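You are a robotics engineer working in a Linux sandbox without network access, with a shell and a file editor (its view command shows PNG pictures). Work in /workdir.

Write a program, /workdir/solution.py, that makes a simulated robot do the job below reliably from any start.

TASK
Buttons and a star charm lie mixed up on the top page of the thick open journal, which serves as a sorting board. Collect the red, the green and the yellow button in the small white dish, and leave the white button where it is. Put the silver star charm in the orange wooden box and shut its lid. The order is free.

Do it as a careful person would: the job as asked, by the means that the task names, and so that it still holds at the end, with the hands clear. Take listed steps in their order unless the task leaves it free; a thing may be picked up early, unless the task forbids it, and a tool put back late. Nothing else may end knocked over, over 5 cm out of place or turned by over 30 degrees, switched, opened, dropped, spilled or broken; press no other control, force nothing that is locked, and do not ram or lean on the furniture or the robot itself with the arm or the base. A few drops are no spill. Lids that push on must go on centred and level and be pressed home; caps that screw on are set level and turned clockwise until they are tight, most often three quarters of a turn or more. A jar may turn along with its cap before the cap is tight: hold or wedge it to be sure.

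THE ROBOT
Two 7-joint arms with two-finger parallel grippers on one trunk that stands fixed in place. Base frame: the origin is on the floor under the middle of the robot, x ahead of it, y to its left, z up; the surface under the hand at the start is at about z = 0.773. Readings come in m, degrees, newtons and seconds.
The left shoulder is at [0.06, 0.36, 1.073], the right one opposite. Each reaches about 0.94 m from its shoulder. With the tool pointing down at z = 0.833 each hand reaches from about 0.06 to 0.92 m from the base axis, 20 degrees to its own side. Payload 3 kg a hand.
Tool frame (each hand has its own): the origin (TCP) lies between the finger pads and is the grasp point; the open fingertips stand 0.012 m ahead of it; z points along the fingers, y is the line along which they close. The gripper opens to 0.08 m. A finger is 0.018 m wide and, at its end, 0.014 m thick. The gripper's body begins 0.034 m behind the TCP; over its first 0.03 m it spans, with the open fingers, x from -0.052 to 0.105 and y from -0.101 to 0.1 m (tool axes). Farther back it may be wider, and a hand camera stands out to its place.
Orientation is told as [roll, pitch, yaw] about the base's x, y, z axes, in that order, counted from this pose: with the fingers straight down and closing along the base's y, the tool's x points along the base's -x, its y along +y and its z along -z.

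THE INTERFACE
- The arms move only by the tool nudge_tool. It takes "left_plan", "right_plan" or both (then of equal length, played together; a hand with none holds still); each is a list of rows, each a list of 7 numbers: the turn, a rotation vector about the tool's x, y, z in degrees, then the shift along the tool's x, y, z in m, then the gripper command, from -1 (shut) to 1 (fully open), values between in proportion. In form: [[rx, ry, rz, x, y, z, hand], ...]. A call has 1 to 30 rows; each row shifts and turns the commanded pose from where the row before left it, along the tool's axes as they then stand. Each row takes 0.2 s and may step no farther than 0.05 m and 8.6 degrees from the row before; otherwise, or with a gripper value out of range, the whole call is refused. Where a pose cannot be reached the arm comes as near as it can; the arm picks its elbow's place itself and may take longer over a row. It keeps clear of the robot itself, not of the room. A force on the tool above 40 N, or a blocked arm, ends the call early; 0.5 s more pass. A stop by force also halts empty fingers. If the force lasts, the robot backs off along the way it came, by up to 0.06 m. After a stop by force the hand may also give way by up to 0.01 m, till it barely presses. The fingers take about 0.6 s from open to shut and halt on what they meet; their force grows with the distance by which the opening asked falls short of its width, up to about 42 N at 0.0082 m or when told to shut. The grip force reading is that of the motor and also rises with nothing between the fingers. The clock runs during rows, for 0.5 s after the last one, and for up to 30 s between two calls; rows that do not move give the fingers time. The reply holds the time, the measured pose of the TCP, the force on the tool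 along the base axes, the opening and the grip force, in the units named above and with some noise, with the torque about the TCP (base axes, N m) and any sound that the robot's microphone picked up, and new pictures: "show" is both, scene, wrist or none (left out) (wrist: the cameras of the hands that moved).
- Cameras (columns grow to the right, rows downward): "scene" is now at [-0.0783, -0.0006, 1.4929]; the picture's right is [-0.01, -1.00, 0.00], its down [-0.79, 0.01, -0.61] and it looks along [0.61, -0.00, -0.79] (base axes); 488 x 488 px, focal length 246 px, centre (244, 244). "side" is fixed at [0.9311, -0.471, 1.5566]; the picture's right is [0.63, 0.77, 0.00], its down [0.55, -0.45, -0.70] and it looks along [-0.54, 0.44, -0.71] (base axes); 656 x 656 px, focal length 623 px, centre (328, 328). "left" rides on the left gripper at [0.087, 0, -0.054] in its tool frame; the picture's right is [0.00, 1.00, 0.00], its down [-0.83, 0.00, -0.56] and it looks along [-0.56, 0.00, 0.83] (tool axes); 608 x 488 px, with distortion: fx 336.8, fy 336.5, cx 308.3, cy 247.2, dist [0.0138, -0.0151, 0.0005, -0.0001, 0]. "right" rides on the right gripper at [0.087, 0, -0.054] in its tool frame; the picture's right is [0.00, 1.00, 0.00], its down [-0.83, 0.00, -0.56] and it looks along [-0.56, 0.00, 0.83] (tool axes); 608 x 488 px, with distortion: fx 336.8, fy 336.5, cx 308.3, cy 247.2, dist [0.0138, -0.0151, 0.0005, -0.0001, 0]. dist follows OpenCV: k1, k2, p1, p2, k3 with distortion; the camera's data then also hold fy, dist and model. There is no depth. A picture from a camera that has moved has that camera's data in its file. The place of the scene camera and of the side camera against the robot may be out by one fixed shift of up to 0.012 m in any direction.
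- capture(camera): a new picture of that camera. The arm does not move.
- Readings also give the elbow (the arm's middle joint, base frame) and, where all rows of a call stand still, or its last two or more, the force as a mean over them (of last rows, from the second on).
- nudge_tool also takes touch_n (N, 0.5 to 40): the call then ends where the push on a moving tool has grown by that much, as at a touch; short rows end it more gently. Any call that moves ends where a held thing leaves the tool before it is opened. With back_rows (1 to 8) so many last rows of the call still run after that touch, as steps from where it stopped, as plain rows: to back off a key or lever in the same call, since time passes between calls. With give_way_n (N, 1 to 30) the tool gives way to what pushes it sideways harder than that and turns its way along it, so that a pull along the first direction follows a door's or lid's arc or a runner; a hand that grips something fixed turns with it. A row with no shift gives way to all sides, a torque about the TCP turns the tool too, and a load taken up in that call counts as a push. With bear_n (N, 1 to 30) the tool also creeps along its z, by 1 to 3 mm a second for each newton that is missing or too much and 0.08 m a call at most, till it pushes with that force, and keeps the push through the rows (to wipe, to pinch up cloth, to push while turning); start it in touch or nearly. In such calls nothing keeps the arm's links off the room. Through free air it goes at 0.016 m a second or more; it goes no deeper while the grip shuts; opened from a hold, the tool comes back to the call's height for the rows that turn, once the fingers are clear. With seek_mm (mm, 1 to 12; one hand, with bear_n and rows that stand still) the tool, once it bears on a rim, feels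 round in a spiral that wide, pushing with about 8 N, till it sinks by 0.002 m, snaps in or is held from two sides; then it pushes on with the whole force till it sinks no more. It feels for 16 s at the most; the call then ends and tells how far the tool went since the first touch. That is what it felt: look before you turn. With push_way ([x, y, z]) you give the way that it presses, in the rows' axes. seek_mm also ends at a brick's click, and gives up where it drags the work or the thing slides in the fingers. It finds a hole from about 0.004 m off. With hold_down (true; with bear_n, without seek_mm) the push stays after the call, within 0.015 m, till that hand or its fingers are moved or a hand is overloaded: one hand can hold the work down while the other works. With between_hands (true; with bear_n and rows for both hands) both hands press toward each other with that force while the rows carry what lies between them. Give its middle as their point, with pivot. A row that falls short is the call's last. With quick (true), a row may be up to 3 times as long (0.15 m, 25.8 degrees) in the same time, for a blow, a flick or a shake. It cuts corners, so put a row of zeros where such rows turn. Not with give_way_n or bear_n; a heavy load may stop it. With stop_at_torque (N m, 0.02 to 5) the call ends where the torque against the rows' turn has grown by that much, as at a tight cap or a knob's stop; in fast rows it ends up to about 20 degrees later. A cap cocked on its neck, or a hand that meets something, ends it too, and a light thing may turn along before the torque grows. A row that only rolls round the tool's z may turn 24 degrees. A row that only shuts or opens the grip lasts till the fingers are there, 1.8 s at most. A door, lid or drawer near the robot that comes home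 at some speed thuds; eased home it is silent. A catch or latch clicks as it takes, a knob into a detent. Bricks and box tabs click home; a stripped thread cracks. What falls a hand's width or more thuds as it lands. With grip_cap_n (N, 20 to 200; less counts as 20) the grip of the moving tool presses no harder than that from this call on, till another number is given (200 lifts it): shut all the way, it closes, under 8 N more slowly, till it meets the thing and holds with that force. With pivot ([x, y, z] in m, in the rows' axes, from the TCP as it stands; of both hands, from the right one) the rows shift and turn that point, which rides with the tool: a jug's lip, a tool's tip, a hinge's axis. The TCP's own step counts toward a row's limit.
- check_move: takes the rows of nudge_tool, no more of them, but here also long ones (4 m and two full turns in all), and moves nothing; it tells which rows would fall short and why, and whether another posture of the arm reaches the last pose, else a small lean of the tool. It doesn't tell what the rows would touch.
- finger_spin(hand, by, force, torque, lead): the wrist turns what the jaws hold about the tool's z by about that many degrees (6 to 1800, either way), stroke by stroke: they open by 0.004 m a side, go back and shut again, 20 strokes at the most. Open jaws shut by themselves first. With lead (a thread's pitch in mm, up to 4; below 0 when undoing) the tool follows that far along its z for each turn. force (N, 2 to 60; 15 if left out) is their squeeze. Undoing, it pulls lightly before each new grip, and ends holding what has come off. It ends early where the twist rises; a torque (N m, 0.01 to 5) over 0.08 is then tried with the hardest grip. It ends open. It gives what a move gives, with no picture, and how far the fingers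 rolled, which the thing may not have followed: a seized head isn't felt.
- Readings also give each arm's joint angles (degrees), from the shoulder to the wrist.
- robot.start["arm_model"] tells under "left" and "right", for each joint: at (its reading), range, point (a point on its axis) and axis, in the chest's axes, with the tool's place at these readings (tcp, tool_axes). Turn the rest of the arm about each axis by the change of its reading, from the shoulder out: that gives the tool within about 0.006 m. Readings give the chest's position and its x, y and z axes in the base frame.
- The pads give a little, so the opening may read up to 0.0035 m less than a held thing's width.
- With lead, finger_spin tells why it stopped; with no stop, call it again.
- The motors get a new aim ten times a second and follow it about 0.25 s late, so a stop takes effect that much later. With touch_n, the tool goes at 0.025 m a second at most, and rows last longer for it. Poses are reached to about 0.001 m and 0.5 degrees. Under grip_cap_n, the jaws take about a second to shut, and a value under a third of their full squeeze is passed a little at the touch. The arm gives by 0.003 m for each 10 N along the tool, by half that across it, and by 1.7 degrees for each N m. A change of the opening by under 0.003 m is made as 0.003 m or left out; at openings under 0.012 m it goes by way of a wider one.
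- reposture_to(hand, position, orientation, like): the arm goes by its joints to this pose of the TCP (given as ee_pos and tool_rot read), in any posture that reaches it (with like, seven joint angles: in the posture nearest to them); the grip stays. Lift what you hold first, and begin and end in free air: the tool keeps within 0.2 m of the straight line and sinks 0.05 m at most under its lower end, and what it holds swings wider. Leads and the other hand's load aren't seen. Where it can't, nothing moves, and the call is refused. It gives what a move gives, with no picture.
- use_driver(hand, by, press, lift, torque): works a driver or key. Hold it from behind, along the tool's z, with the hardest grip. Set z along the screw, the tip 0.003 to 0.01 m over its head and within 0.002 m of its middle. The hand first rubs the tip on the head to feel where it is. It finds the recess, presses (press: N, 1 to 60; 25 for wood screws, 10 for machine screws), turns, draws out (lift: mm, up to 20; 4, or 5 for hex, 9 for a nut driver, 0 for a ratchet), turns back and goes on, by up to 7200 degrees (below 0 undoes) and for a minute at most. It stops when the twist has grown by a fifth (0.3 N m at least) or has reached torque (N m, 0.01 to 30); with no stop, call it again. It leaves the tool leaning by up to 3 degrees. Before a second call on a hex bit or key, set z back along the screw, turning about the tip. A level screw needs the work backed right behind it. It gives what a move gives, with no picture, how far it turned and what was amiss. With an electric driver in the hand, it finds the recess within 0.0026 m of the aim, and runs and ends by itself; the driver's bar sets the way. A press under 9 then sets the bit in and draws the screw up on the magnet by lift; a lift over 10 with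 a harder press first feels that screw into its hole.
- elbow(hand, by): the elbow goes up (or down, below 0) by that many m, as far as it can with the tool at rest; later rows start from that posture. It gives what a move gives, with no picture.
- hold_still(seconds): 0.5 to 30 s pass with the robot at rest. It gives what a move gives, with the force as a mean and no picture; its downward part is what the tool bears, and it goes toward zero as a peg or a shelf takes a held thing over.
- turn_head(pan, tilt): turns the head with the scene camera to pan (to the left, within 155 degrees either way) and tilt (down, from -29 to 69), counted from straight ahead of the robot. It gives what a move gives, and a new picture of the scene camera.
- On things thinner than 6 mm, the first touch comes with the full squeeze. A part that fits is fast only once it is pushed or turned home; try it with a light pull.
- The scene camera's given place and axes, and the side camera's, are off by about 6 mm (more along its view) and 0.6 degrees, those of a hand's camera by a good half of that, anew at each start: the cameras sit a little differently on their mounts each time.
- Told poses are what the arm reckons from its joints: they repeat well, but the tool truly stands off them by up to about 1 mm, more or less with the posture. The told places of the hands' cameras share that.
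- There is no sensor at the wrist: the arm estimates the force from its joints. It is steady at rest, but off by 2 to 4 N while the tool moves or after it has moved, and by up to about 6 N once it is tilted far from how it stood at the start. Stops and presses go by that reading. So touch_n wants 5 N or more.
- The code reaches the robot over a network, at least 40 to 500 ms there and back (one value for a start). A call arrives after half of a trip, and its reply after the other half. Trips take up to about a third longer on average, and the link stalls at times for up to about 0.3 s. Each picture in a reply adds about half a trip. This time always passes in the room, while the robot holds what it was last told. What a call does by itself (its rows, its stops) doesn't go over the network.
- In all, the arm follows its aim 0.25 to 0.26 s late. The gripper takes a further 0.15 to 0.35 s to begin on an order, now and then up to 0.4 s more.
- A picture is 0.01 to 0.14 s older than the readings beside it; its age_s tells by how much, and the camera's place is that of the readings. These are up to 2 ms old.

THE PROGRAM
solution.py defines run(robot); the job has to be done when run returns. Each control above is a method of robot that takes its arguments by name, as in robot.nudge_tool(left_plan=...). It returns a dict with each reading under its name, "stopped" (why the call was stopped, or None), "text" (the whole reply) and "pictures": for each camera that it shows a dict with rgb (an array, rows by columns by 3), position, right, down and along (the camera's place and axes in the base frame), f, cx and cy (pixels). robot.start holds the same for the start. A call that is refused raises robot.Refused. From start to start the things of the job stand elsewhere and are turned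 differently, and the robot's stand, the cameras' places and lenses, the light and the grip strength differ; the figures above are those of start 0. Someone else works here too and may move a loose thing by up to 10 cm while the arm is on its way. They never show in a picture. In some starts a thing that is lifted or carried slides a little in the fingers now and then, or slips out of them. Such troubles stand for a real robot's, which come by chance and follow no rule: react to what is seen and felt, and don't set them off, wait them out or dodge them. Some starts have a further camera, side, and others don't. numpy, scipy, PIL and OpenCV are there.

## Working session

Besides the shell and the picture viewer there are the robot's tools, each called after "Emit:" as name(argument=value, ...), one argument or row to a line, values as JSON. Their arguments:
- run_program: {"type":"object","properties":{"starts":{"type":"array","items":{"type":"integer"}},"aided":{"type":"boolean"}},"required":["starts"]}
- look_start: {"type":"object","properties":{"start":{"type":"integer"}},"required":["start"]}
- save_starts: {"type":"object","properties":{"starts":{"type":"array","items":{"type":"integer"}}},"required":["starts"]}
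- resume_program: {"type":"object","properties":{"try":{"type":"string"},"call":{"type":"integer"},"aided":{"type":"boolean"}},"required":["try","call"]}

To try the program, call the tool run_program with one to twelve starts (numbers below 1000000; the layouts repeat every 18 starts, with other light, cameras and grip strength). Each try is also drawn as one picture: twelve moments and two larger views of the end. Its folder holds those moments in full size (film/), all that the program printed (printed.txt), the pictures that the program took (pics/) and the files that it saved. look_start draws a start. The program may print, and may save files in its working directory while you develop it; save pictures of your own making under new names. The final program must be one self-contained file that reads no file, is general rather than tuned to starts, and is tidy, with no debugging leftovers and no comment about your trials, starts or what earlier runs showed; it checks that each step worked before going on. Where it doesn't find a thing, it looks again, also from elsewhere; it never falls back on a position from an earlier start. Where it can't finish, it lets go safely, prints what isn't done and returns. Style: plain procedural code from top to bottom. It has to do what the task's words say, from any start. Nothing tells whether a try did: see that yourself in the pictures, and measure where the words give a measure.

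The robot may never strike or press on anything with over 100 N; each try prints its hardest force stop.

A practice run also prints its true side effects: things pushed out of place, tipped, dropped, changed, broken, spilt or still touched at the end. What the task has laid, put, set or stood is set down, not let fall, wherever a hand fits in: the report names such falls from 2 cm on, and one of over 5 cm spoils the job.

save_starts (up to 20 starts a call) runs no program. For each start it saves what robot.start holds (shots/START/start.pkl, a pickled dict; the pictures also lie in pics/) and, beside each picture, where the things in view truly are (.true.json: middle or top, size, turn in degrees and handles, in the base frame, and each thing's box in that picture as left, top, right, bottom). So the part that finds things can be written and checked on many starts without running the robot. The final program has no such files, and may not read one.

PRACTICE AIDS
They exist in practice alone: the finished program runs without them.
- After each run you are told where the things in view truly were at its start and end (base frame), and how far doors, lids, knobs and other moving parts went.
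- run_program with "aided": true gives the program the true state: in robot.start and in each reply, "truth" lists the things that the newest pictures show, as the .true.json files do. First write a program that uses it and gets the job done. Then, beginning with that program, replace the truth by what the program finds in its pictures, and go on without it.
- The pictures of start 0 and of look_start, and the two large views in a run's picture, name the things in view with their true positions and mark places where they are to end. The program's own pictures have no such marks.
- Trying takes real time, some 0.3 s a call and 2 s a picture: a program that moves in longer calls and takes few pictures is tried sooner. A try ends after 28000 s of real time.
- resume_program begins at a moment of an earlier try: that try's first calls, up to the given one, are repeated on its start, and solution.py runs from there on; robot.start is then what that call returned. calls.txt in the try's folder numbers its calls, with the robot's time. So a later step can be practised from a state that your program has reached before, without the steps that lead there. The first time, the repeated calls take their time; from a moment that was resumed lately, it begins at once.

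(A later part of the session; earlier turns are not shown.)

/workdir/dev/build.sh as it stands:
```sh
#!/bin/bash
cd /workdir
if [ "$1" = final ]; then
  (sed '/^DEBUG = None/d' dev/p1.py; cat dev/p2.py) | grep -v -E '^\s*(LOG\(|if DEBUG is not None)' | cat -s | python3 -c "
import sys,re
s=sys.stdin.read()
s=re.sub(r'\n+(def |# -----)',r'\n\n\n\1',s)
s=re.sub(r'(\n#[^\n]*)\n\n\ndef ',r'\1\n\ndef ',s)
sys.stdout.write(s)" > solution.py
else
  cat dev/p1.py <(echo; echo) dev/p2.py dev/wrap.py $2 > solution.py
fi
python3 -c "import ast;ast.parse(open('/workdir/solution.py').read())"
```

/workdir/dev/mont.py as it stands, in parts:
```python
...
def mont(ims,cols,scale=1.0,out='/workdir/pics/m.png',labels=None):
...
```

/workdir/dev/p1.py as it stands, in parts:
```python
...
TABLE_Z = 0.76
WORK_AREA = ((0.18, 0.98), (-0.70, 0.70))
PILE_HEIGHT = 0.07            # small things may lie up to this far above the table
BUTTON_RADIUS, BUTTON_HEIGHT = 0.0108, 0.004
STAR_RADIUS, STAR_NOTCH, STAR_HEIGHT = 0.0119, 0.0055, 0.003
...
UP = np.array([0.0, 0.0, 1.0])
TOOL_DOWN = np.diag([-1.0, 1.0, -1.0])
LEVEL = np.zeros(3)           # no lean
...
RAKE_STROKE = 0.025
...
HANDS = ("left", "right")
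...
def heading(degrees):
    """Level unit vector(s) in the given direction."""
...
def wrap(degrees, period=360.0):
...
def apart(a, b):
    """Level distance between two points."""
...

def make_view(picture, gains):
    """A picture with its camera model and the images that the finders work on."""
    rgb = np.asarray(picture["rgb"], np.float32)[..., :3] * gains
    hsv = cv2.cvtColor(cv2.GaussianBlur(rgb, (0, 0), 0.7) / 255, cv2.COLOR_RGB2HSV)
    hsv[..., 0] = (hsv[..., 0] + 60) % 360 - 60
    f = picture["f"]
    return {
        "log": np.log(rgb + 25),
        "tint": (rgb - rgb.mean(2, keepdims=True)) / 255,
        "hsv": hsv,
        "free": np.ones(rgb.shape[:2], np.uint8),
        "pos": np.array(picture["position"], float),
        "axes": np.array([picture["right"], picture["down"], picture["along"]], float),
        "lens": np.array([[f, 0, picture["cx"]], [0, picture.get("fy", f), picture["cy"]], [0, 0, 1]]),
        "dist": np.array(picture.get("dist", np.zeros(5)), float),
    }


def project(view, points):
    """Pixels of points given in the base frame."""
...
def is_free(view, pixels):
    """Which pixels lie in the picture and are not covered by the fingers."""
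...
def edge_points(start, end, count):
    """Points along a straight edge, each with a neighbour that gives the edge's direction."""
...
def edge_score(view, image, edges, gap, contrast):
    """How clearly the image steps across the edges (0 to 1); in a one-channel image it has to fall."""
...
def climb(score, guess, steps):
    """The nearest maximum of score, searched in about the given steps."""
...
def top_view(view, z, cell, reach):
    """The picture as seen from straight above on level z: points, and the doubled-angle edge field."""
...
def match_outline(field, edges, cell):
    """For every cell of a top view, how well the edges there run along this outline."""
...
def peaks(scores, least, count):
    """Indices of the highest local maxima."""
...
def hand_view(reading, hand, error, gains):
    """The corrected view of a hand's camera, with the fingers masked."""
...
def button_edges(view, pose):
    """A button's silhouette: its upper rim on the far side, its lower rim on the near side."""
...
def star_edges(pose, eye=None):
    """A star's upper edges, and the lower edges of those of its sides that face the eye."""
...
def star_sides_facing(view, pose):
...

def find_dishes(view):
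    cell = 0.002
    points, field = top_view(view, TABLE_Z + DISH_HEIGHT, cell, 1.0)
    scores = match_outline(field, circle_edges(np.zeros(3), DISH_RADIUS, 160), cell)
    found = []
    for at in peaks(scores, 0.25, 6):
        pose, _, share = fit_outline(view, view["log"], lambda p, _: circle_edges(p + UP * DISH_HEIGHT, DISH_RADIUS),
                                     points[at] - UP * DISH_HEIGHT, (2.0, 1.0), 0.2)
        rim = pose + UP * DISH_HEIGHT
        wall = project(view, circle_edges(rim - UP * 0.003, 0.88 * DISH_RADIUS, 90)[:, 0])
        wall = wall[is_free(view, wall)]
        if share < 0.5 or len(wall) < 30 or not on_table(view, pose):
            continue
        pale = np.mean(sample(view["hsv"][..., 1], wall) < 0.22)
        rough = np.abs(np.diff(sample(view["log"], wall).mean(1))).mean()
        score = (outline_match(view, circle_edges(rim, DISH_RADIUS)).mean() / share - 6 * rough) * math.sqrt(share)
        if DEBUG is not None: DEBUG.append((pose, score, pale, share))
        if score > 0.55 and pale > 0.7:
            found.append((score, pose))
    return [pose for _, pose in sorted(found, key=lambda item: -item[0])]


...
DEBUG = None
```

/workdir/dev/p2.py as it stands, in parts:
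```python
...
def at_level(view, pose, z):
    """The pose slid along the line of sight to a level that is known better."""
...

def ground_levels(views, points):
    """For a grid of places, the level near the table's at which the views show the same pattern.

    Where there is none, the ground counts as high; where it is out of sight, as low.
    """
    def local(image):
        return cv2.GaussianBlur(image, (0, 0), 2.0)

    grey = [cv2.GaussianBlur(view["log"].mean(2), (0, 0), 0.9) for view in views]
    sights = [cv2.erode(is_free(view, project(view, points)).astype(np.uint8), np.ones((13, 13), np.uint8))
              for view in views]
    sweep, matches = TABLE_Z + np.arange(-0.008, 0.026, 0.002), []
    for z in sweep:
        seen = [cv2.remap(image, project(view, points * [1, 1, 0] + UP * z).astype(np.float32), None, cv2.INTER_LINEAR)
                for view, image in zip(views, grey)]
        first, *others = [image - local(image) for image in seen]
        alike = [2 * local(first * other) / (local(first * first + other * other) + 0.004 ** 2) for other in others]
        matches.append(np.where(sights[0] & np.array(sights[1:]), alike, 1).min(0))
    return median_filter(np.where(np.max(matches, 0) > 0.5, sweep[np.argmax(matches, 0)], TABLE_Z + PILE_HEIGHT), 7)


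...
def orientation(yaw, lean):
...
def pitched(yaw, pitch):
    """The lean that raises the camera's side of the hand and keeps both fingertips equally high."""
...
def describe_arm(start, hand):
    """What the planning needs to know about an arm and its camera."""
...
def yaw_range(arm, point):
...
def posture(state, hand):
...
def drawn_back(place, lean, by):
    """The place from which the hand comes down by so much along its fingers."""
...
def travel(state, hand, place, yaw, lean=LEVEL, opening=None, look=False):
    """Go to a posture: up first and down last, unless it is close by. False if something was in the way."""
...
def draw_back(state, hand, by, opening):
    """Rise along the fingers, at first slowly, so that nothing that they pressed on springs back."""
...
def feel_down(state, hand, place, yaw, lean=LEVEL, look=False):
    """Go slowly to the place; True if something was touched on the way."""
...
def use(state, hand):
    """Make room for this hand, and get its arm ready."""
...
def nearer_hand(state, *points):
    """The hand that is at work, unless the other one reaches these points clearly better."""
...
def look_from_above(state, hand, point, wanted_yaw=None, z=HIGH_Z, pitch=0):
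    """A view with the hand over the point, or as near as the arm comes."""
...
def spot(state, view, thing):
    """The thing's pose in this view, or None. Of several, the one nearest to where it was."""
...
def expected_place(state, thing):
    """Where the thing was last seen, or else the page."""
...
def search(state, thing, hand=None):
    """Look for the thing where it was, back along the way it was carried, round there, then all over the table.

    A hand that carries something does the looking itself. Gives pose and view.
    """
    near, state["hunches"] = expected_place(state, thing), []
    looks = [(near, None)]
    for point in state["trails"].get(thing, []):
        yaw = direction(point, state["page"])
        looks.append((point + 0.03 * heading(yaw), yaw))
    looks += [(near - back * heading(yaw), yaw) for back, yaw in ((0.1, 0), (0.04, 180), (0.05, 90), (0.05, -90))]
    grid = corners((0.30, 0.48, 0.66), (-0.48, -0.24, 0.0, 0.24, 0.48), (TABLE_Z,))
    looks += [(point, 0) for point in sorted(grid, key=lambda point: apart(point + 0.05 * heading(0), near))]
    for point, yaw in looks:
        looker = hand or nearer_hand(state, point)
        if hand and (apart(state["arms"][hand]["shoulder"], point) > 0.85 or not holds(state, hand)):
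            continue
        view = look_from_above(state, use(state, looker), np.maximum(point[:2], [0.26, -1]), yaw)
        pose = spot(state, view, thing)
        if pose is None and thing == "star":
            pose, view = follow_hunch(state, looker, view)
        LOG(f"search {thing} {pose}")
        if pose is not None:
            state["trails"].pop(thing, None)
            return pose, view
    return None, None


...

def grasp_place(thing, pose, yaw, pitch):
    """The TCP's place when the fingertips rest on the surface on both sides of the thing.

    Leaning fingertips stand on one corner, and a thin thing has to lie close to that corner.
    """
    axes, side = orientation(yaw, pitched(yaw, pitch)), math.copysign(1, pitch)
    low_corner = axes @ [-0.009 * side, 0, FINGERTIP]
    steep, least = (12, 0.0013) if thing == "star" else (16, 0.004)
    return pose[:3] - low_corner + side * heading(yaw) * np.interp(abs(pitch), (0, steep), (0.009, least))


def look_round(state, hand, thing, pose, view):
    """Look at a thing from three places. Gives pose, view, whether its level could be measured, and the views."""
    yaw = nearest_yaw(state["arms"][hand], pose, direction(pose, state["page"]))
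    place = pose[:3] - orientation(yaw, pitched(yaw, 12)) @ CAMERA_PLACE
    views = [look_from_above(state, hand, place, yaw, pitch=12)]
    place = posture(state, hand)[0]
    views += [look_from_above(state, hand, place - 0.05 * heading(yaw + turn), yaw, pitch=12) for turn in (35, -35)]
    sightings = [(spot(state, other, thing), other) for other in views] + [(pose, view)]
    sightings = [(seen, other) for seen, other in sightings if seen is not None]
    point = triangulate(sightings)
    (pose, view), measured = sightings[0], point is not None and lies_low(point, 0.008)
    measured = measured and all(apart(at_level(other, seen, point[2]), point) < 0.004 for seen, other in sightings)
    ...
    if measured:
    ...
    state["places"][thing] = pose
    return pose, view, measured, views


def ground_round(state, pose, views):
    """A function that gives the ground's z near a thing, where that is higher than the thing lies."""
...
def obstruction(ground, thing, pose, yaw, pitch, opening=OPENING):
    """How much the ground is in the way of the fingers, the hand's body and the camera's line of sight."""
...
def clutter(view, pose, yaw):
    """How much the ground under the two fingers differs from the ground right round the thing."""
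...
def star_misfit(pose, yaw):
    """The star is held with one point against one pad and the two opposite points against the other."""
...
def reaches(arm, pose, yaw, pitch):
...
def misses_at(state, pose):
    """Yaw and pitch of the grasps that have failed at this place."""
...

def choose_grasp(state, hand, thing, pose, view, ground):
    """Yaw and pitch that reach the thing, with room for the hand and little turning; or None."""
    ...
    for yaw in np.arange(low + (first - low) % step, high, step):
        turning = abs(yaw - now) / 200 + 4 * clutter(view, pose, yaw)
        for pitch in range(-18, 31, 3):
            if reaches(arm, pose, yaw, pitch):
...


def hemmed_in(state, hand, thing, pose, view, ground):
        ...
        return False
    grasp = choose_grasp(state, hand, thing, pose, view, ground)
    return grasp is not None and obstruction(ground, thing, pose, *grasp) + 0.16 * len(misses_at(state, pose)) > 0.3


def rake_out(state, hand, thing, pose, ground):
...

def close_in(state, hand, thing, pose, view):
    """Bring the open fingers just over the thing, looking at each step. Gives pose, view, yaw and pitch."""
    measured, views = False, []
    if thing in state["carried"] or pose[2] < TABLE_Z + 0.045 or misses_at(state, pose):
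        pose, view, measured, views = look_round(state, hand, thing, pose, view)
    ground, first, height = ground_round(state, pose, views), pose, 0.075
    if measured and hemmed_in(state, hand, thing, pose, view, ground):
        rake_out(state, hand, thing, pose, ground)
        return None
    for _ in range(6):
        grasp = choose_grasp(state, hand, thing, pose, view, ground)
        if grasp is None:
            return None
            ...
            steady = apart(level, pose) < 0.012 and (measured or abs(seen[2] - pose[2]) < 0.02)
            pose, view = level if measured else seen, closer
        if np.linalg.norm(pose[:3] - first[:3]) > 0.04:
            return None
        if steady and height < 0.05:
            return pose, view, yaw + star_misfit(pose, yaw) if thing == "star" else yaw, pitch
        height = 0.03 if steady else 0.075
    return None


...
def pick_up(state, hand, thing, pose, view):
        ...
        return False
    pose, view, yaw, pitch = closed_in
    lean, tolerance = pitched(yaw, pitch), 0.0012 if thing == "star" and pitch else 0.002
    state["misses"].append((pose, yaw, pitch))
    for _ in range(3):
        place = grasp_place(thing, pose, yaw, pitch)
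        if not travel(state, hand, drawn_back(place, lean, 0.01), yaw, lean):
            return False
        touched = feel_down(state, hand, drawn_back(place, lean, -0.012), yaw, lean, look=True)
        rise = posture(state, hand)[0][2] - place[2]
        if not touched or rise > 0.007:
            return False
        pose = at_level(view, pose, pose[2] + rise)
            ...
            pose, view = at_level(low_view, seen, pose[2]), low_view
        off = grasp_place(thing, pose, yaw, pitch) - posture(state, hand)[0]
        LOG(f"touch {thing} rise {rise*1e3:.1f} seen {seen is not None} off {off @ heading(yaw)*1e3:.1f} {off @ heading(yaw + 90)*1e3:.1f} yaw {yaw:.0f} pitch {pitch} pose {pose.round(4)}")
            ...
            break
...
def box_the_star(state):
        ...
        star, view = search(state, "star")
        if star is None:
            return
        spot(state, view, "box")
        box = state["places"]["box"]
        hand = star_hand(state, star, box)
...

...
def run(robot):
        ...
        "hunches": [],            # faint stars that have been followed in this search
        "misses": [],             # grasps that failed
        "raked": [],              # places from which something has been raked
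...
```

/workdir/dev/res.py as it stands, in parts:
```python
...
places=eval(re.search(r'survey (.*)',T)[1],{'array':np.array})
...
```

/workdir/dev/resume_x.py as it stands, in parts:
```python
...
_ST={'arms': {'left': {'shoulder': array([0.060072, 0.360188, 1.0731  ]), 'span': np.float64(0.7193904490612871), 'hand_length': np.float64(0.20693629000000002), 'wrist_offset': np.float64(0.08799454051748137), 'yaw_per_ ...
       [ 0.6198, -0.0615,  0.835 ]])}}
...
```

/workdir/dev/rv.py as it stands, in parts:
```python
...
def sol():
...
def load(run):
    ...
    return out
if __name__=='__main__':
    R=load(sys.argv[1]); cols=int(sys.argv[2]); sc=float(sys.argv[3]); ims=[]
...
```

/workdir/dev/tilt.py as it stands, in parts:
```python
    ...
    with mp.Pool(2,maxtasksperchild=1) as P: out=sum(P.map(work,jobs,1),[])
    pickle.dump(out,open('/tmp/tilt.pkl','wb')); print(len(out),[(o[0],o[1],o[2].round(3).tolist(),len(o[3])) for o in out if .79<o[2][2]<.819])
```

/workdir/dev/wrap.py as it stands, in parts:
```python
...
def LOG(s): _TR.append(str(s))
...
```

```bash
cd /workdir/dev; cat > tilt2.py <<'E'
from tilt import *
D=pickle.load(open('/tmp/tilt.pkl','rb'))
def slope(thing,sights,gap=1.0):
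    parts=[]
    for pose,view in sights:
        e=star_edges(pose,star_sides_facing(view,pose)) if thing=='star' else button_edges(view,pose)
        e=e[is_free(view,project(view,e[:,0]))]
        parts.append((view,cv2.GaussianBlur(view['log' if thing=='star' else 'tint'],(0,0),0.7*gap),e,(e-pose[:3])[...,:2]))
    def sc(u): return sum(edge_score(v,im,e+(off@u)[...,None]*UP,gap,0.15) for v,im,e,off in parts)
    return climb(sc,np.zeros(2),np.array([.1,.1]))[0]
for name,sel in (('first4',slice(0,4)),('all',slice(0,6)),('close',slice(4,6))):
    rows=[]
    for run,thing,p,V in D:
        S=[(at_level(v,q,p[2]),v) for c,q,v in V][sel]
        if not S: continue
        u=slope(thing,S); rows.append((thing=='star',np.degrees(np.arctan(np.hypot(*u))),np.degrees(np.arctan2(-u[1],-u[0])),p[2],run))
    for st in (True,False):
        a=np.array([r[1] for r in rows if r[0]==st and not .79<r[3]<.815]); print(name,'star' if st else 'button',len(a),np.percentile(a,[25,50,75,90,100]).round(1))
    print('  cover',[(round(r[1],1),round(r[2])) for r in rows if .79<r[3]<.815])
E
python3 tilt2.py
```

```text
first4 star 32 [ 2.7  5.8  7.1  9.4 15.7]
first4 button 54 [ 2.1  3.2  5.4  7.7 12.7]
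  cover [(np.float64(8.2), 95), (np.float64(5.2), 101)]
all star 32 [ 0.9  2.8  5.6  6.1 10.5]
all button 54 [ 1.2  1.9  3.2  5.4 13.9]
  cover [(np.float64(7.0), 115), (np.float64(5.8), 104)]
close star 24 [ 0.6  1.5  3.4  5.9 11.3]
close button 48 [ 1.1  2.2  3.   4.9 14.4]
  cover [(np.float64(7.2), 121), (np.float64(6.9), 105)]
```

```bash
cd /workdir/dev; cat res.py; python3 - <<'E'
s=open('p2.py').read()
def rep(a,b):
    global s
    assert s.count(a)==1,(s.count(a),a)
    s=s.replace(a,b)
rep('''def ground_levels(views, points):''','''def tilt_of(thing, sightings, z):
    """The lean that is square to a star or button, from how its outline is skewed in (pose, view) pairs."""
    outlines = []
    for seen, view in sightings:
        pose = at_level(view, seen, z)
        edges = star_edges(pose, star_sides_facing(view, pose)) if thing == "star" else button_edges(view, pose)
        edges = edges[is_free(view, project(view, edges[:, 0]))]
        image = cv2.GaussianBlur(view["log" if thing == "star" else "tint"], (0, 0), 0.7)
        outlines.append((view, image, edges, (edges - pose[:3])[..., :2]))
    slope, _ = climb(lambda slope: sum(edge_score(view, image, edges + (spread @ slope)[..., None] * UP, 1.0, 0.15)
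                                       for view, image, edges, spread in outlines), np.zeros(2), np.full(2, 0.1))
    return np.r_[np.clip(np.degrees(slope), -12, 12), 0.0]


def ground_levels(views, points):''')
rep('''def grasp_place(thing, pose, yaw, pitch):''','''def grasp_place(thing, pose, yaw, pitch, tilt=LEVEL):''')
rep('''    return pose[:3] - low_corner + side * heading(yaw) * np.interp(abs(pitch), (0, steep), (0.009, least))
''','''    offset = side * heading(yaw) * np.interp(abs(pitch), (0, steep), (0.009, least)) - low_corner
    return pose[:3] + orientation(0, tilt) @ TOOL_DOWN @ offset
''')
rep('''    """Look at a thing from three places. Gives pose, view, whether its level could be measured, and the views."""''',
'''    """Look at a thing from three places. Gives pose, view, the views, and the sightings that measure its level."""''')
rep('''    return pose, view, measured, views
''','''    return pose, view, views, sightings if measured else []
''')
rep('''def choose_grasp(state, hand, thing, pose, view, ground):''','''def choose_grasp(state, hand, thing, pose, view, ground, tilt=LEVEL):''')
rep('''        turning = abs(yaw - now) / 200 + 4 * clutter(view, pose, yaw)
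''','''        turning = abs(yaw - now) / 200 + 4 * clutter(view, pose, yaw) + abs(tilt @ heading(yaw + 90))
''')
rep('''looking at each step. Gives pose, view, yaw and pitch."""
    measured, views = False, []
    if thing in state["carried"] or pose[2] < TABLE_Z + 0.045 or misses_at(state, pose):
        pose, view, measured, views = look_round(state, hand, thing, pose, view)
    ground, first, height = ground_round(state, pose, views), pose, 0.075
''','''looking at each step.

    Gives pose, view, yaw, pitch, and the tilt of a thing that has fallen on the journal (else None).
    """
    views, sightings = [], []
    if thing in state["carried"] or pose[2] < TABLE_Z + 0.045 or misses_at(state, pose):
        pose, view, views, sightings = look_round(state, hand, thing, pose, view)
    ground, first, height, measured = ground_round(state, pose, views), pose, 0.075, bool(sightings)
    perched = measured and pose[2] > TABLE_Z + 0.03 and len(misses_at(state, pose)) < 3
    tilt = tilt_of(thing, sightings, pose[2]) if perched else LEVEL
''')
rep('''        grasp = choose_grasp(state, hand, thing, pose, view, ground)
        if grasp is None:
            return None
''','''        grasp = choose_grasp(state, hand, thing, pose, view, ground, tilt)
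        if grasp is None:
            return None
''')
rep('''            pose, view = level if measured else seen, closer
''','''            pose, view = level if measured else seen, closer
            if perched:
                sightings.append((seen, closer))
                tilt = tilt_of(thing, sightings, pose[2])
                LOG(f"tilt {tilt}")
''')
rep('''            return pose, view, yaw + star_misfit(pose, yaw) if thing == "star" else yaw, pitch
''','''            yaw += star_misfit(pose, yaw) if thing == "star" else 0
            return pose, view, yaw, pitch, tilt if perched else None
''')
rep('''    pose, view, yaw, pitch = closed_in
    lean, tolerance = pitched(yaw, pitch), 0.0012 if thing == "star" and pitch else 0.002
''','''    pose, view, yaw, pitch, tilt = closed_in
    # The journal's open cover gives way before a touch can be felt: there, go by the measured level.
    by_eye, tilt = tilt is not None, LEVEL if tilt is None else tilt
    lean, tolerance = pitched(yaw, pitch) + tilt, 0.0012 if thing == "star" and pitch else 0.002
''')
rep('''        place = grasp_place(thing, pose, yaw, pitch)
        if not travel(state, hand, drawn_back(place, lean, 0.01), yaw, lean):
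            return False
        touched = feel_down(state, hand, drawn_back(place, lean, -0.012), yaw, lean, look=True)
        rise = posture(state, hand)[0][2] - place[2]
        if not touched or rise > 0.007:
''','''        place = grasp_place(thing, pose, yaw, pitch, tilt)
        if not travel(state, hand, drawn_back(place, lean, 0.01), yaw, lean):
            return False
        touched = feel_down(state, hand, drawn_back(place, lean, -0.0015 if by_eye else -0.012), yaw, lean, look=True)
        rise = posture(state, hand)[0][2] - place[2]
        if not (touched or by_eye) or rise > 0.007:
''')
rep('''        off = grasp_place(thing, pose, yaw, pitch) - posture''','''        off = grasp_place(thing, pose, yaw, pitch, tilt) - posture''')
open('p2.py','w').write(s)
E
```

```text
# python3 res.py RUN CALL thing hand -> dev/resume_x.py : state for resuming after a drop
from rv import *
import re
run,call,thing=sys.argv[1],int(sys.argv[2]),sys.argv[3]
d=f'/workdir/runs/{run}'; R=load(d); S=sol()
arms={h:S['describe_arm'](R[0],h) for h in ('left','right')}
for h in arms:
    for r in R[1:3]:
        if h in (r.get('pictures') or {}):
            e,s=S['mount_error'](r,h)
            if s>arms[h]['error_score']: arms[h].update(error=e,error_score=s)
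T=open(d+'/trace.txt').read()
places=eval(re.search(r'survey (.*)',T)[1],{'array':np.array})
hand='left' if 'left_plan' in R[call]['_k'] else 'right'
arms[hand]['opening']=0.0
pick=[r for r in R[:call] if r.get('_name')=='nudge_tool' and hand+'_plan' in r['_k'] and .01<r[hand+'_gripper_width']<.027][0][hand+'_ee_pos']
end=np.r_[R[call][hand+'_ee_pos'][:2],.76]
st=dict(arms=arms,hand=hand,places=dict(places,**{thing:end}),page=np.median([places[c] for c in S['BUTTONS']],0),trails={thing:np.linspace(end,pick,2+int(S['apart'](end,pick)/.06))})
np.set_printoptions(precision=8,linewidth=300)
open('/workdir/dev/resume_x.py','w').write(f'''
from numpy import array, float32
_ST={st!r}
def describe_arm(start,hand): return _ST['arms'][hand]
def survey(state): state.update(_ST)
def collect_buttons(state): pass
def shut_lid(state): pass
ATTEMPTS=5
''')
```

```bash
cd /workdir/dev; sed -i 's/ + abs(tilt @ heading(yaw + 90))$/ + abs(tilt @ heading(yaw + 90)) \/ 2/' p2.py; sed -i "s/st=dict(arms=arms,hand=hand,/st=dict(arms=arms,hand=hand,carried={thing},/" res.py; python3 res.py 028_start72015 12 star; cd ..; dev/build.sh dev dev/resume_x.py; grep -n -m3 -E '^ *(11|12|13)[ :.]' runs/028_start72015/calls.txt | cut -c1-140
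```

```text
11:11 35.6 s nudge_tool
12:12 37.7 s nudge_tool
13:13 39.6 s nudge_tool
```

Emit:
resume_program(
  try="028_start72015",
  call=12,
)

```text
start 72015: the program ran to its end; ended at 395 s after 70 calls; force stops 0; side effects: none; picture: runs/029_start72015/film.png
truly, at the start (base frame, m): star charm middle [0.62, -0.012, 0.824], turned -90.0 degrees; wooden trinket box middle [0.393, 0.257, 0.774], turned 79.0 degrees; trinket box lid middle [0.344, 0.267, 0.821], turned to 110.0 degrees (shut 0.0, open 110.0); button middle [0.617, -0.074, 0.824], turned -90.0 degrees; trinket dish middle [0.381, -0.204, 0.773], turned 69.0 degrees; button middle [0.674, -0.058, 0.824], turned -90.0 degrees; button middle [0.732, -0.042, 0.824], turned -90.0 degrees; first journal insert middle [0.664, -0.023, 0.817], turned to -0.0 degrees (shut 0.0, open 180.0); jellyfish chipboard shape middle [0.655, -0.158, 0.775], turned -90.0 degrees; striped paper square middle [0.722, -0.181, 0.777], its own corners [[0.696, -0.168, 0.777], [0.71, -0.207, 0.777], [0.748, -0.194, 0.777], [0.735, -0.155, 0.777]], 100% lying open; second journal insert middle [0.666, -0.023, 0.806], turned to -0.0 degrees (shut 0.0, open 175.0); octopus paper square middle [0.724, -0.18, 0.776], its own corners [[0.71, -0.155, 0.776], [0.699, -0.194, 0.776], [0.738, -0.205, 0.776], [0.75, -0.166, 0.776]], 100% lying open; chipboard backing board middle [0.667, -0.202, 0.773], turned -90.0 degrees; button middle [0.697, 0.01, 0.824], turned -90.0 degrees; third journal insert middle [0.668, -0.026, 0.794], turned to -0.0 degrees (shut 0.0, open 160.0); jellyfish page middle [0.701, -0.24, 0.775], its own corners [[0.624, -0.113, 0.775], [0.608, -0.355, 0.774], [0.774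, -0.368, 0.774], [0.796, -0.124, 0.775]], 100% lying open
truly, at the end (base frame, m): star charm middle [0.473, 0.108, 0.769], turned 47.0 degrees; wooden trinket box middle [0.393, 0.257, 0.774], turned 79.0 degrees; trinket box lid middle [0.344, 0.267, 0.821], turned to 110.0 degrees (shut 0.0, open 110.0); button middle [0.617, -0.074, 0.824], turned -90.0 degrees; trinket dish middle [0.381, -0.204, 0.773], turned 69.0 degrees; button middle [0.675, -0.058, 0.824], turned -91.0 degrees; button middle [0.733, -0.043, 0.824], turned -91.0 degrees; glue cap middle [0.662, -0.46, 0.935], turned 162.0 degrees; blank hang tag middle [0.535, 0.48, 0.761], turned -88.0 degrees; kelp sticker middle [0.543, -0.404, 0.774], its own corners [[0.529, -0.375, 0.774], [0.529, -0.432, 0.774], [0.557, -0.432, 0.774], [0.557, -0.375, 0.774]], 100% lying open; eraser middle [0.52, 0.35, 0.766], turned -70.0 degrees; star charm middle [0.406, 0.285, 0.765], turned 128.0 degrees; fair winds sticker middle [0.576, -0.404, 0.774], its own corners [[0.564, -0.375, 0.774], [0.564, -0.432, 0.774], [0.588, -0.432, 0.774], [0.588, -0.375, 0.774]], 100% lying open; glue bottle middle [0.662, -0.46, 0.858], turned 162.0 degrees; bone folder middle [0.55, -0.62, 0.776], turned -78.0 degrees; starfish sticker middle [0.571, -0.342, 0.774], its own corners [[0.551, -0.316, 0.774], [0.551, -0.368, 0.774], [0.601, -0.368, 0.774], [0.601, -0.316, 0.774]], 100% lying open
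truly, parts that move: trinket box lid turns from 0 (shut) to 110 (open) degrees: 110 at the start, 110 to 110 on the way, 110 at the end; first journal insert turns from 0 (shut) to 180 (open) degrees: -0 at the start, -0 to 1.7 on the way, -0 at the end; second journal insert turns from 0 (shut) to 175 (open) degrees: -0 at the start, -0 to -0 on the way, -0 at the end; third journal insert turns from 0 (shut) to 160 (open) degrees: -0 at the start, -0 to -0 on the way, -0 at the end; journal cover turns from 0 (shut) to 190 (open) degrees: 190 at the start, 190 to 190 on the way, 190 at the end
Not done: the red button is not in the dish; the green button is not in the dish; the yellow button is not in the dish; the star is not in the box; the lid is not shut.
```

```bash
cd /workdir; dev/dr.sh 029; sed -n '1,/pick star failed\|put star/p' runs/029_start72015/trace.txt | grep -v -E '^(spot|map)' | cut -c1-130; grep -E 'held thing|^put' runs/029_start72015/trace.txt | cut -c1-150
```

```text
== /workdir/runs/029_start72015/trace.txt
 found[1](0.546 0.080) lv0.811 t[r-1.6 F] grip0.0204{c4.6 y-64 p0} SLIP thud........................
survey {'dish': array([ 0.3809, -0.2044,  0.7594]), 'box': array([  0.3929,   0.2578,   0.76  , 169.781 , 110.    ]), 'red': array
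  [1] nudge left n5 t39.6 [0.5159, 0.1115, 0.9798] [-0.1, 0.0, -145.9] w0.036 PIC  
search star [ 0.5464  0.0798  0.8115 22.6049]
  [2] nudge left n17 t46.9 [0.5975, 0.0262, 0.9801] [0.0, 12.1, -46.8] w0.036 PIC  
  [3] nudge left n4 t48.6 [0.548, 0.0376, 0.9797] [0.0, 12.0, -47.4] w0.036 PIC  
  [4] nudge left n4 t50.2 [0.5912, 0.0755, 0.9798] [0.0, 12.0, -47.0] w0.036 PIC  
ground level 0.8109 n 4 True [0.5461 0.0799 0.8109] [np.float64(0.8141), np.float64(0.8099), np.float64(0.8129), np.float64(0.8115
grasp [4.1673 6.4154 0.    ] 0.000
  [5] nudge left n11 t60.4 [0.5459, 0.0793, 0.8979] [-0.1, 0.0, 6.6] w0.036 PIC  
tilt [ 2.7538 -6.66    0.    ]
grasp [  4.6015 -63.5454   0.    ] 0.000
  [6] nudge left n10 t65.3 [0.5454, 0.0797, 0.8902] [0.1, 0.0, -63.9] w0.036   
  [7] nudge left n10 t68.1 [0.5447, 0.0799, 0.8529] [0.0, 0.0, -63.2] w0.036 PIC  
tilt [ 2.6659 -6.4903  0.    ]
  [8] nudge left n5 t71.4 [0.5451, 0.082, 0.8325] [-0.2, -7.1, -65.3] w0.036   
  [9] nudge left n8 t73.8 [0.5459, 0.0818, 0.8212] [-0.3, -7.1, -65.3] w0.036 PIC  
touch star rise -1.6 seen False off 1.8 -0.5 yaw -65 pitch 0 pose [ 0.5468  0.0786  0.8093 24.8958]
  [10] nudge left n1 t75.3 [0.5455, 0.0817, 0.8212] [-0.3, -7.1, -64.8] w0.0204   
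  [11] nudge left n6 t77.2 [0.5444, 0.0848, 0.8454] [-0.3, -7.1, -64.8] w0.0204   
grip 0.0204
  [12] nudge left n22 t80.7 [0.4501, 0.1919, 0.8971] [2.8, -1.1, -142.4] w0.0 PIC ['heard: thud'] stopped in row 14 (left hand): t
put star False at [0.4501 0.1919 0.8971]
  [12] nudge left n22 t80.7 [0.4501, 0.1919, 0.8971] [2.8, -1.1, -142.4] w0.0 PIC ['heard: thud'] stopped in row 14 (left hand): the held thing left t
put star False at [0.4501 0.1919 0.8971]
```

```bash
cd /workdir/dev; cat > crop.py <<'E'
from rv import *
N=sol(); R=load(sys.argv[1]); p=np.array(sys.argv[2:5],float); ims=[]
for i,r in enumerate(R):
    if i<int(sys.argv[5]): continue
    for h,pic in (r.get('pictures') or {}).items():
        v=N['make_view'](pic,np.ones(3,np.float32)); px=N['project'](v,p); d=np.linalg.norm(p-v['pos'])
        if 30<px[0]<578 and 30<px[1]<458 and d<.36:
            w=int(.035/d*337); im=cv2.getRectSubPix(np.ascontiguousarray(pic['rgb'][...,::-1]),(2*w,2*w),tuple(map(float,px)))
            im=cv2.resize(im,(190,190),interpolation=cv2.INTER_CUBIC); o=v['pos']-p
            cv2.putText(im,f'{i} az{np.degrees(np.arctan2(o[1],o[0])):.0f} el{np.degrees(np.arcsin(o[2]/d)):.0f}',(2,14),0,.5,(0,0,255),1); ims.append(im)
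mont(ims[:21],7,1)
E
python3 crop.py 029_start72015 0.473 0.108 0.769 12
```

```text
(no output)
```

View /workdir/pics/m.png

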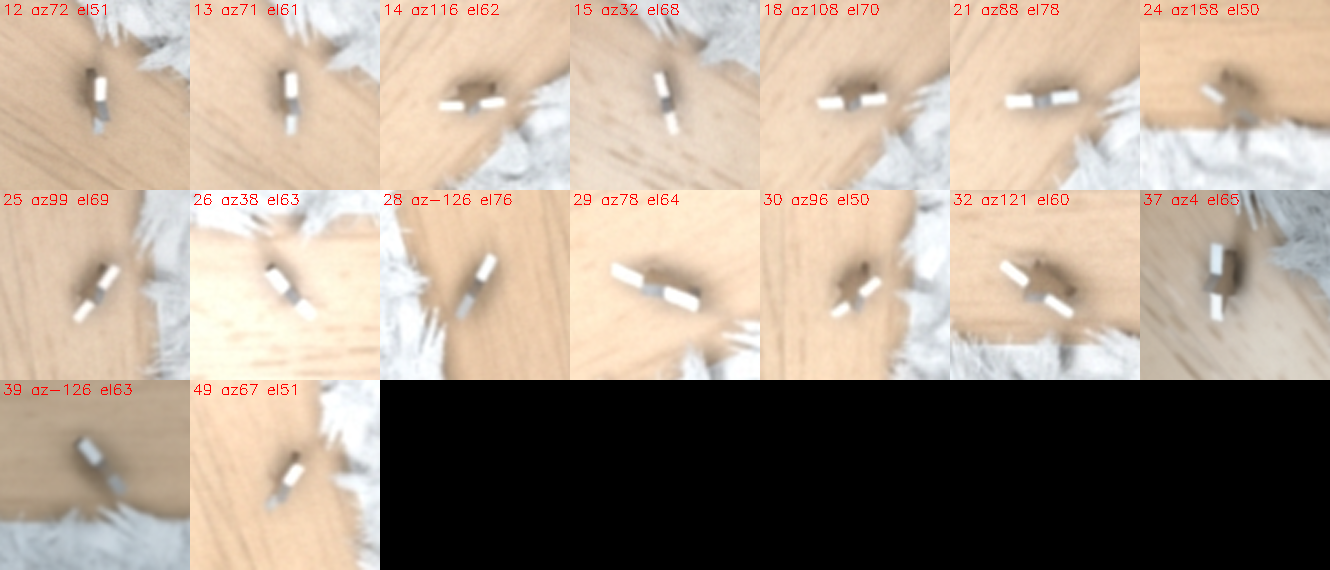

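```bash
cd /workdir; for f in runs/0*/trace.txt; do awk -v f=$f '/^search/{t=$2} /held thing/{s=s" "t} END{if(s)print substr(f,6,14),s}' $f; done | tr '\n' ';'; echo; sed -n '236,275p' dev/p1.py
```

```text
006_start2/tra  yellow;008_start13/tr  green;010_start2/tra  star red;014_start0/tra  star;022_start2/tra  star star;024_start18016  star;025_start36000  star;025_start36006  red;025_start36007  star;028_start72001  star;028_start72011  star;028_start72015  star star;029_start72015  star;


def top_view(view, z, cell, reach):
    """The picture as seen from straight above on level z: points, and the doubled-angle edge field."""
    (x0, x1), (y0, y1) = WORK_AREA
    x, y = view["pos"][:2]
    grid = np.mgrid[max(x0, x - reach):min(x1, x + reach):cell, max(y0, y - reach):min(y1, y + reach):cell]
    points = np.stack([grid[0], grid[1], np.full(grid[0].shape, z)], -1)
    pixels = project(view, points).astype(np.float32)
    blur = max(0.6, 0.4 * cell * view["lens"][0, 0] / (view["pos"][2] - z))
    image = cv2.remap(cv2.GaussianBlur(view["log"], (0, 0), blur), pixels, None, cv2.INTER_LINEAR)
    free = cv2.erode(cv2.remap(view["free"], pixels, None, cv2.INTER_NEAREST), np.ones((3, 3), np.uint8))
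    gx, gy = cv2.Sobel(image, -1, 0, 1) / 8, cv2.Sobel(image, -1, 1, 0) / 8
    weight = free / ((gx * gx + gy * gy).sum(2) + 0.02 ** 2)
    return points, ((gx * gx - gy * gy).sum(2) * weight, 2 * (gx * gy).sum(2) * weight)


def match_outline(field, edges, cell):
    """For every cell of a top view, how well the edges there run along this outline."""
    half = int(np.abs(edges[..., :2]).max() / cell) + 2
    rows, cols = (np.round(edges[:, 0, :2] / cell).astype(int) + half).T
    along = edges[:, 1] - edges[:, 0]
    doubled = 2 * np.arctan2(along[:, 1], along[:, 0])
    total = 0
    for part, value in zip(field, (-np.cos(doubled), -np.sin(doubled))):
        kernel = np.zeros((2 * half + 1, 2 * half + 1), np.float32)
        np.add.at(kernel, (rows, cols), value / len(edges))
        total = total + cv2.filter2D(part.astype(np.float32), -1, kernel, borderType=cv2.BORDER_CONSTANT)
    return total


def peaks(scores, least, count):
    """Indices of the highest local maxima."""
    tops = np.argwhere((scores > least) & (scores >= cv2.dilate(scores, np.ones((13, 13), np.uint8))))
    return sorted(map(tuple, tops), key=lambda at: -scores[at])[:count]


# ---------------------------------------------------------------- the hands' cameras

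def pad_edges(width):
```

```bash
cd /workdir/dev; python3 - <<'E'
s=open('p1.py').read()
def rep(a,b):
    global s
    assert s.count(a)==1,(s.count(a),a)
    s=s.replace(a,b)
rep('''def top_view(view, z, cell, reach):''','''def top_view(view, z, cell, reach, middle=None):''')
rep('''    x, y = view["pos"][:2]
''','''    x, y = (view["pos"] if middle is None else middle)[:2]
''')
open('p1.py','w').write(s)
E
cat > up.py <<'E'
from rv import *
import time
N=sol(); globals().update({k:v for k,v in N.items() if not k.startswith('__')})
def views_of(run,calls,base=None):
    R=load(run); B=load(base)[0] if base else R[0]; arms={h:describe_arm(B,h) for h in HANDS}
    return [hand_view(R[c],h,arms[h]['error'],arms[h]['gains']) for c in calls if c<len(R) for h in (R[c].get('pictures') or {}) if h in HANDS]
def bar(a,b,turn):
    u,w=heading(turn),heading(turn+90)*STAR_HEIGHT/2
    return np.concatenate([edge_points(s*a*u+t*w,s*b*u+t*w,8) for s in(1,-1) for t in(1,-1)])
def ends(turn):
    u,w=heading(turn)*.0113,heading(turn+90)*STAR_HEIGHT/2
    return np.concatenate([edge_points(s*u-.7*w,s*u+.7*w,3) for s in(1,-1)])
def standing(views,mid,levels=(0,.013,.062)):
    cell=.0008; out=[]; turns=np.arange(0,180,10.)
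    for g in levels:
        z=TABLE_Z+g+.0137; tot=0; cnt=0
        for v in views:
            pts,f=top_view(v,z,cell,.16,mid); seen=(np.hypot(*f)>0)&(np.linalg.norm(pts-v['pos'],axis=2)<.33)
            tot=tot+np.array([x*seen for x in f]); cnt=cnt+seen
        f=tot/np.maximum(cnt+1,4)
        sc=np.array([match_outline(f,np.r_[bar(.0035,.011,t),ends(t)],cell)-.7*np.maximum(match_outline(f,bar(.014,.022,t),cell),0) for t in turns])
        out+=[(sc[:,a[0],a[1]].max(),np.r_[pts[a][:2],TABLE_Z+g,turns[sc[:,a[0],a[1]].argmax()]],cnt[a]) for a in peaks(sc.max(0),.1,4)]
    return sorted(out,key=lambda o:-o[0])
if __name__=='__main__':
    for n in (16,19,26):
        V=views_of('029_start72015',range(13,n),'028_start72015'); t=time.time()
        print(len(V),[(round(float(s),2),p.round(3).tolist(),int(c)) for s,p,c in standing(V,np.array([.49,.14]))[:4]],round(time.time()-t,1))
E
python3 up.py
```

```text
3 [(0.48, [0.472, 0.107, 0.76, 50.0], 3), (0.42, [0.418, 0.218, 0.773, 80.0], 3), (0.42, [0.401, 0.206, 0.773, 0.0], 3), (0.37, [0.398, 0.205, 0.76, 10.0], 3)] 1.6
5 [(0.54, [0.472, 0.107, 0.76, 50.0], 4), (0.48, [0.418, 0.218, 0.773, 80.0], 4), (0.44, [0.413, 0.218, 0.76, 80.0], 4), (0.42, [0.401, 0.207, 0.773, 0.0], 4)] 1.8
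10 [(0.61, [0.472, 0.107, 0.76, 50.0], 6), (0.51, [0.418, 0.218, 0.773, 80.0], 6), (0.48, [0.354, 0.229, 0.773, 80.0], 5), (0.45, [0.403, 0.21, 0.773, 170.0], 6)] 2.1
```

```bash
cd /workdir/dev; python3 - <<'E'
p=open('p1.py').read()
def rep(a,b):
    global s
    assert s.count(a)==1,(s.count(a),a)
    s=s.replace(a,b)
s=p
rep('''PILE_HEIGHT = 0.07 ''','''RUG_HEIGHT, JOURNAL_HEIGHT = 0.013, 0.062
PILE_HEIGHT = 0.07 ''')
rep('''def find_dishes(view):''','''def bar_edges(turn, inner, outer, ends=False):
    """The outline of two bars in line, as wide as the star is thick."""
    along, side = heading(turn), heading(turn + 90) * STAR_HEIGHT / 2
    edges = [edge_points(a * inner * along + b * side, a * outer * along + b * side, 8) for a in (1, -1) for b in (1, -1)]
    edges += [edge_points(a * outer * along - side, a * outer * along + side, 3) for a in (1, -1) if ends]
    return np.concatenate(edges)


def find_standing_stars(views, middle):
    """Where the star may stand on edge. A pose's fourth number is the direction of its plane.

    From above, only its two level points show, as a short bar: several views have to agree on that.
    """
    cell, turns, found = 0.0008, np.arange(0.0, 180.0, 10.0), []
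    for z in TABLE_Z + np.array([0.0, RUG_HEIGHT, JOURNAL_HEIGHT]):
        total, count = 0, 0
        for view in views:
            points, field = top_view(view, z + 1.15 * STAR_RADIUS, cell, 0.22, middle)
            seen = (np.hypot(*field) > 0) & (np.linalg.norm(points - view["pos"], axis=2) < 0.33)
            total, count = total + np.array(field) * seen, count + seen
        field = total / np.maximum(count + 1, 4)
        scores = np.array([match_outline(field, bar_edges(turn, 0.0035, 0.0113, ends=True), cell)
                           - 0.7 * match_outline(field, bar_edges(turn, 0.014, 0.022), cell).clip(0) for turn in turns])
        for at in peaks(scores.max(0), 0.3, 15):
            best = scores[:, at[0], at[1]]
            found.append((best.max(), np.r_[points[at][:2], z, turns[best.argmax()]]))
    if DEBUG is not None: DEBUG.extend(found)
    return [pose for _, pose in sorted(found, key=lambda item: -item[0])]


def find_dishes(view):''')
open('p1.py','w').write(s)
s=open('p2.py').read()
rep('''    near, state["hunches"] = expected_place(state, thing), []
''','''    near, state["hunches"], state["views"] = expected_place(state, thing), [], []
''')
rep('''        pose = spot(state, view, thing)
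        if pose is None and thing == "star":
''','''        pose = spot(state, view, thing)
        if pose is None and thing == "star":
            state["views"].append({key: view[key] for key in ("log", "free", "pos", "axes", "lens", "dist")})
''')
rep('''        "misses": [], ''','''        "views": [],              # what this search for the star has seen
        "misses": [], ''')
rep('''def close_in(state''','''def brush_over(state, hand, pose, ground):
    """Tip a star that stands on edge toward the open, with the shut fingers against its top."""
    arm, top = state["arms"][hand], pose[:3] + UP * 1.45 * STAR_RADIUS
    options = [(obstruction(ground, "star", top - RAKE_STROKE * heading(yaw), yaw, pitch, 0.0)
                + obstruction(ground, "star", pose[:3] + 0.015 * heading(yaw), yaw, pitch) / 2
                + (abs(wrap(yaw - pose[3] - 90, 180)) / 90) ** 2 + abs(pitch) / 1000, yaw, pitch)
               for yaw in np.arange(*yaw_range(arm, pose), 10) for pitch in (-12, 0, 12, 24)
               if reaches(arm, pose, yaw, pitch)]
    LOG(f"brush {pose} {np.array(min(options, default=0))}")
    if not options:
        return
    _, yaw, pitch = min(options)
    place, lean = grasp_place("star", top, yaw, pitch), pitched(yaw, pitch)
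    if travel(state, hand, place - RAKE_STROKE * heading(yaw), yaw, lean, 0.0):
        feel_down(state, hand, place + 0.005 * heading(yaw), yaw, lean)
    draw_back(state, hand, 0.025, 0.0)


def lay_star_flat(state):
    """The search has missed the fallen star, so it may stand on edge. True if it has been tipped over and seen."""
    trail, views, places = state["trails"].get("star"), state["views"], state["places"]
    if trail is None:
        return False
    tried = [(places[thing], 0.075) for thing in ("box", "dish") if thing in places]
    for pose in find_standing_stars(views, trail.mean(0)):
        if len(tried) > 4 or any(apart(pose, place) < radius for place, radius in tried):
            continue
        tried.append((pose, 0.02))
        hand = use(state, nearer_hand(state, pose))
        brush_over(state, hand, pose, ground_round(state, pose, look_round(state, hand, "star", pose, views[0])[2]))
        for turn in (0, 100):
            view = look_from_above(state, hand, pose, posture(state, hand)[1] + turn)
            if spot(state, view, "star") is not None:
                return True
    return False


def close_in(state''')
rep('''        if star is None:
            return
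        spot(state, view, "box")
''','''        if star is None and lay_star_flat(state):
            star, view = search(state, "star")
        if star is None:
            return
        spot(state, view, "box")
''')
open('p2.py','w').write(s)
E
cat > up2.py <<'E'
from up import *
import re,os
for d in sorted(glob.glob('/workdir/runs/02[4-8]*')):
    T=open(d+'/trace.txt').read(); L=T.split('\n')
    i=[k for k,l in enumerate(L) if l.startswith('put star False')]
    if not i: continue
    pics=[]
    for l in L[i[0]:]:
        if l.startswith(('touch','rake')): break
        m=re.match(r'\s+\[(\d+)\].* ([\d.]+)\] \[.*PIC',l)
        if m and float(m[2])>.95: pics.append(int(m[1]))
    if len(pics)<5: continue
    P=eval(re.search(r'survey (.*)',T)[1],{'array':np.array}); end=np.array(re.search(r'\[(.*)\]',L[i[0]])[1].split(),float)
    N['DEBUG']=[]; V=views_of(d,pics); t=time.time(); find_standing_stars(V,(end+P['red'][:3]+[0,.06,0])/2)
    F=[f for f in sorted(N['DEBUG'],key=lambda f:-f[0]) if len(f)==2 and min(apart(f[1],P['box']),apart(f[1],P['dish']))>.075]; N['DEBUG']=None
    print(os.path.basename(d),len(V),[(round(float(s),2),p.round(3).tolist()) for s,p in F[:3]],round(time.time()-t))
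E
python3 up2.py
```

```text
024_start18016 6 [(0.47, [0.686, -0.021, 0.773, 110.0]), (0.45, [0.689, -0.022, 0.76, 110.0]), (0.42, [0.673, -0.017, 0.76, 110.0])] 4
026_start54008 5 [(0.43, [0.559, -0.049, 0.76, 20.0]), (0.41, [0.561, -0.014, 0.76, 90.0]), (0.39, [0.566, -0.01, 0.822, 90.0])] 4
026_start54015 6 [(0.44, [0.491, 0.026, 0.76, 90.0]), (0.37, [0.576, -0.03, 0.773, 100.0]), (0.37, [0.56, -0.023, 0.773, 100.0])] 4
027_start54015 6 [(0.39, [0.491, 0.027, 0.76, 90.0]), (0.37, [0.518, 0.116, 0.76, 140.0]), (0.36, [0.493, 0.026, 0.773, 90.0])] 4Traceback (most recent call last):
  File "/workdir/dev/up2.py", line 14, in <module>
    N['DEBUG']=[]; V=views_of(d,pics); t=time.time(); find_standing_stars(V,(end+P['red'][:3]+[0,.06,0])/2)
                                                                                 ~^^^^^^^
KeyError: 'red'
```

```bash
cd /workdir/dev; python3 - <<'E'
s=open('p2.py').read()
a='''    if not options:
        return
    _, yaw, pitch = min(options)
'''
assert s.count(a)==1
s=s.replace(a,'''    cost, yaw, pitch = min(options, default=(math.inf, 0, 0))
    if cost > 0.8:
        return
''')
open('p2.py','w').write(s)
E
python3 res.py 028_start72015 12 star; python3 - <<'E'
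import re
s=open('/workdir/dev/resume_x.py').read()
s+='''
_ST['places']['star']=array([0.4501,0.1919,.76]); _ST['trails']={'star':np.linspace([0.4501,0.1919,.76],[.5455,.0817,.82],4)}
'''
open('/workdir/dev/resume_x.py','w').write(s)
E
cd ..; dev/build.sh dev dev/resume_x.py; sed -n '11,14p;23,25p' runs/029_start72015/calls.txt
```

```text
11 35.6 s nudge_tool
12 37.7 s nudge_tool
13 39.6 s nudge_tool
14 46.9 s nudge_tool
23 77.2 s nudge_tool
24 80.7 s nudge_tool
25 82.6 s nudge_tool
```

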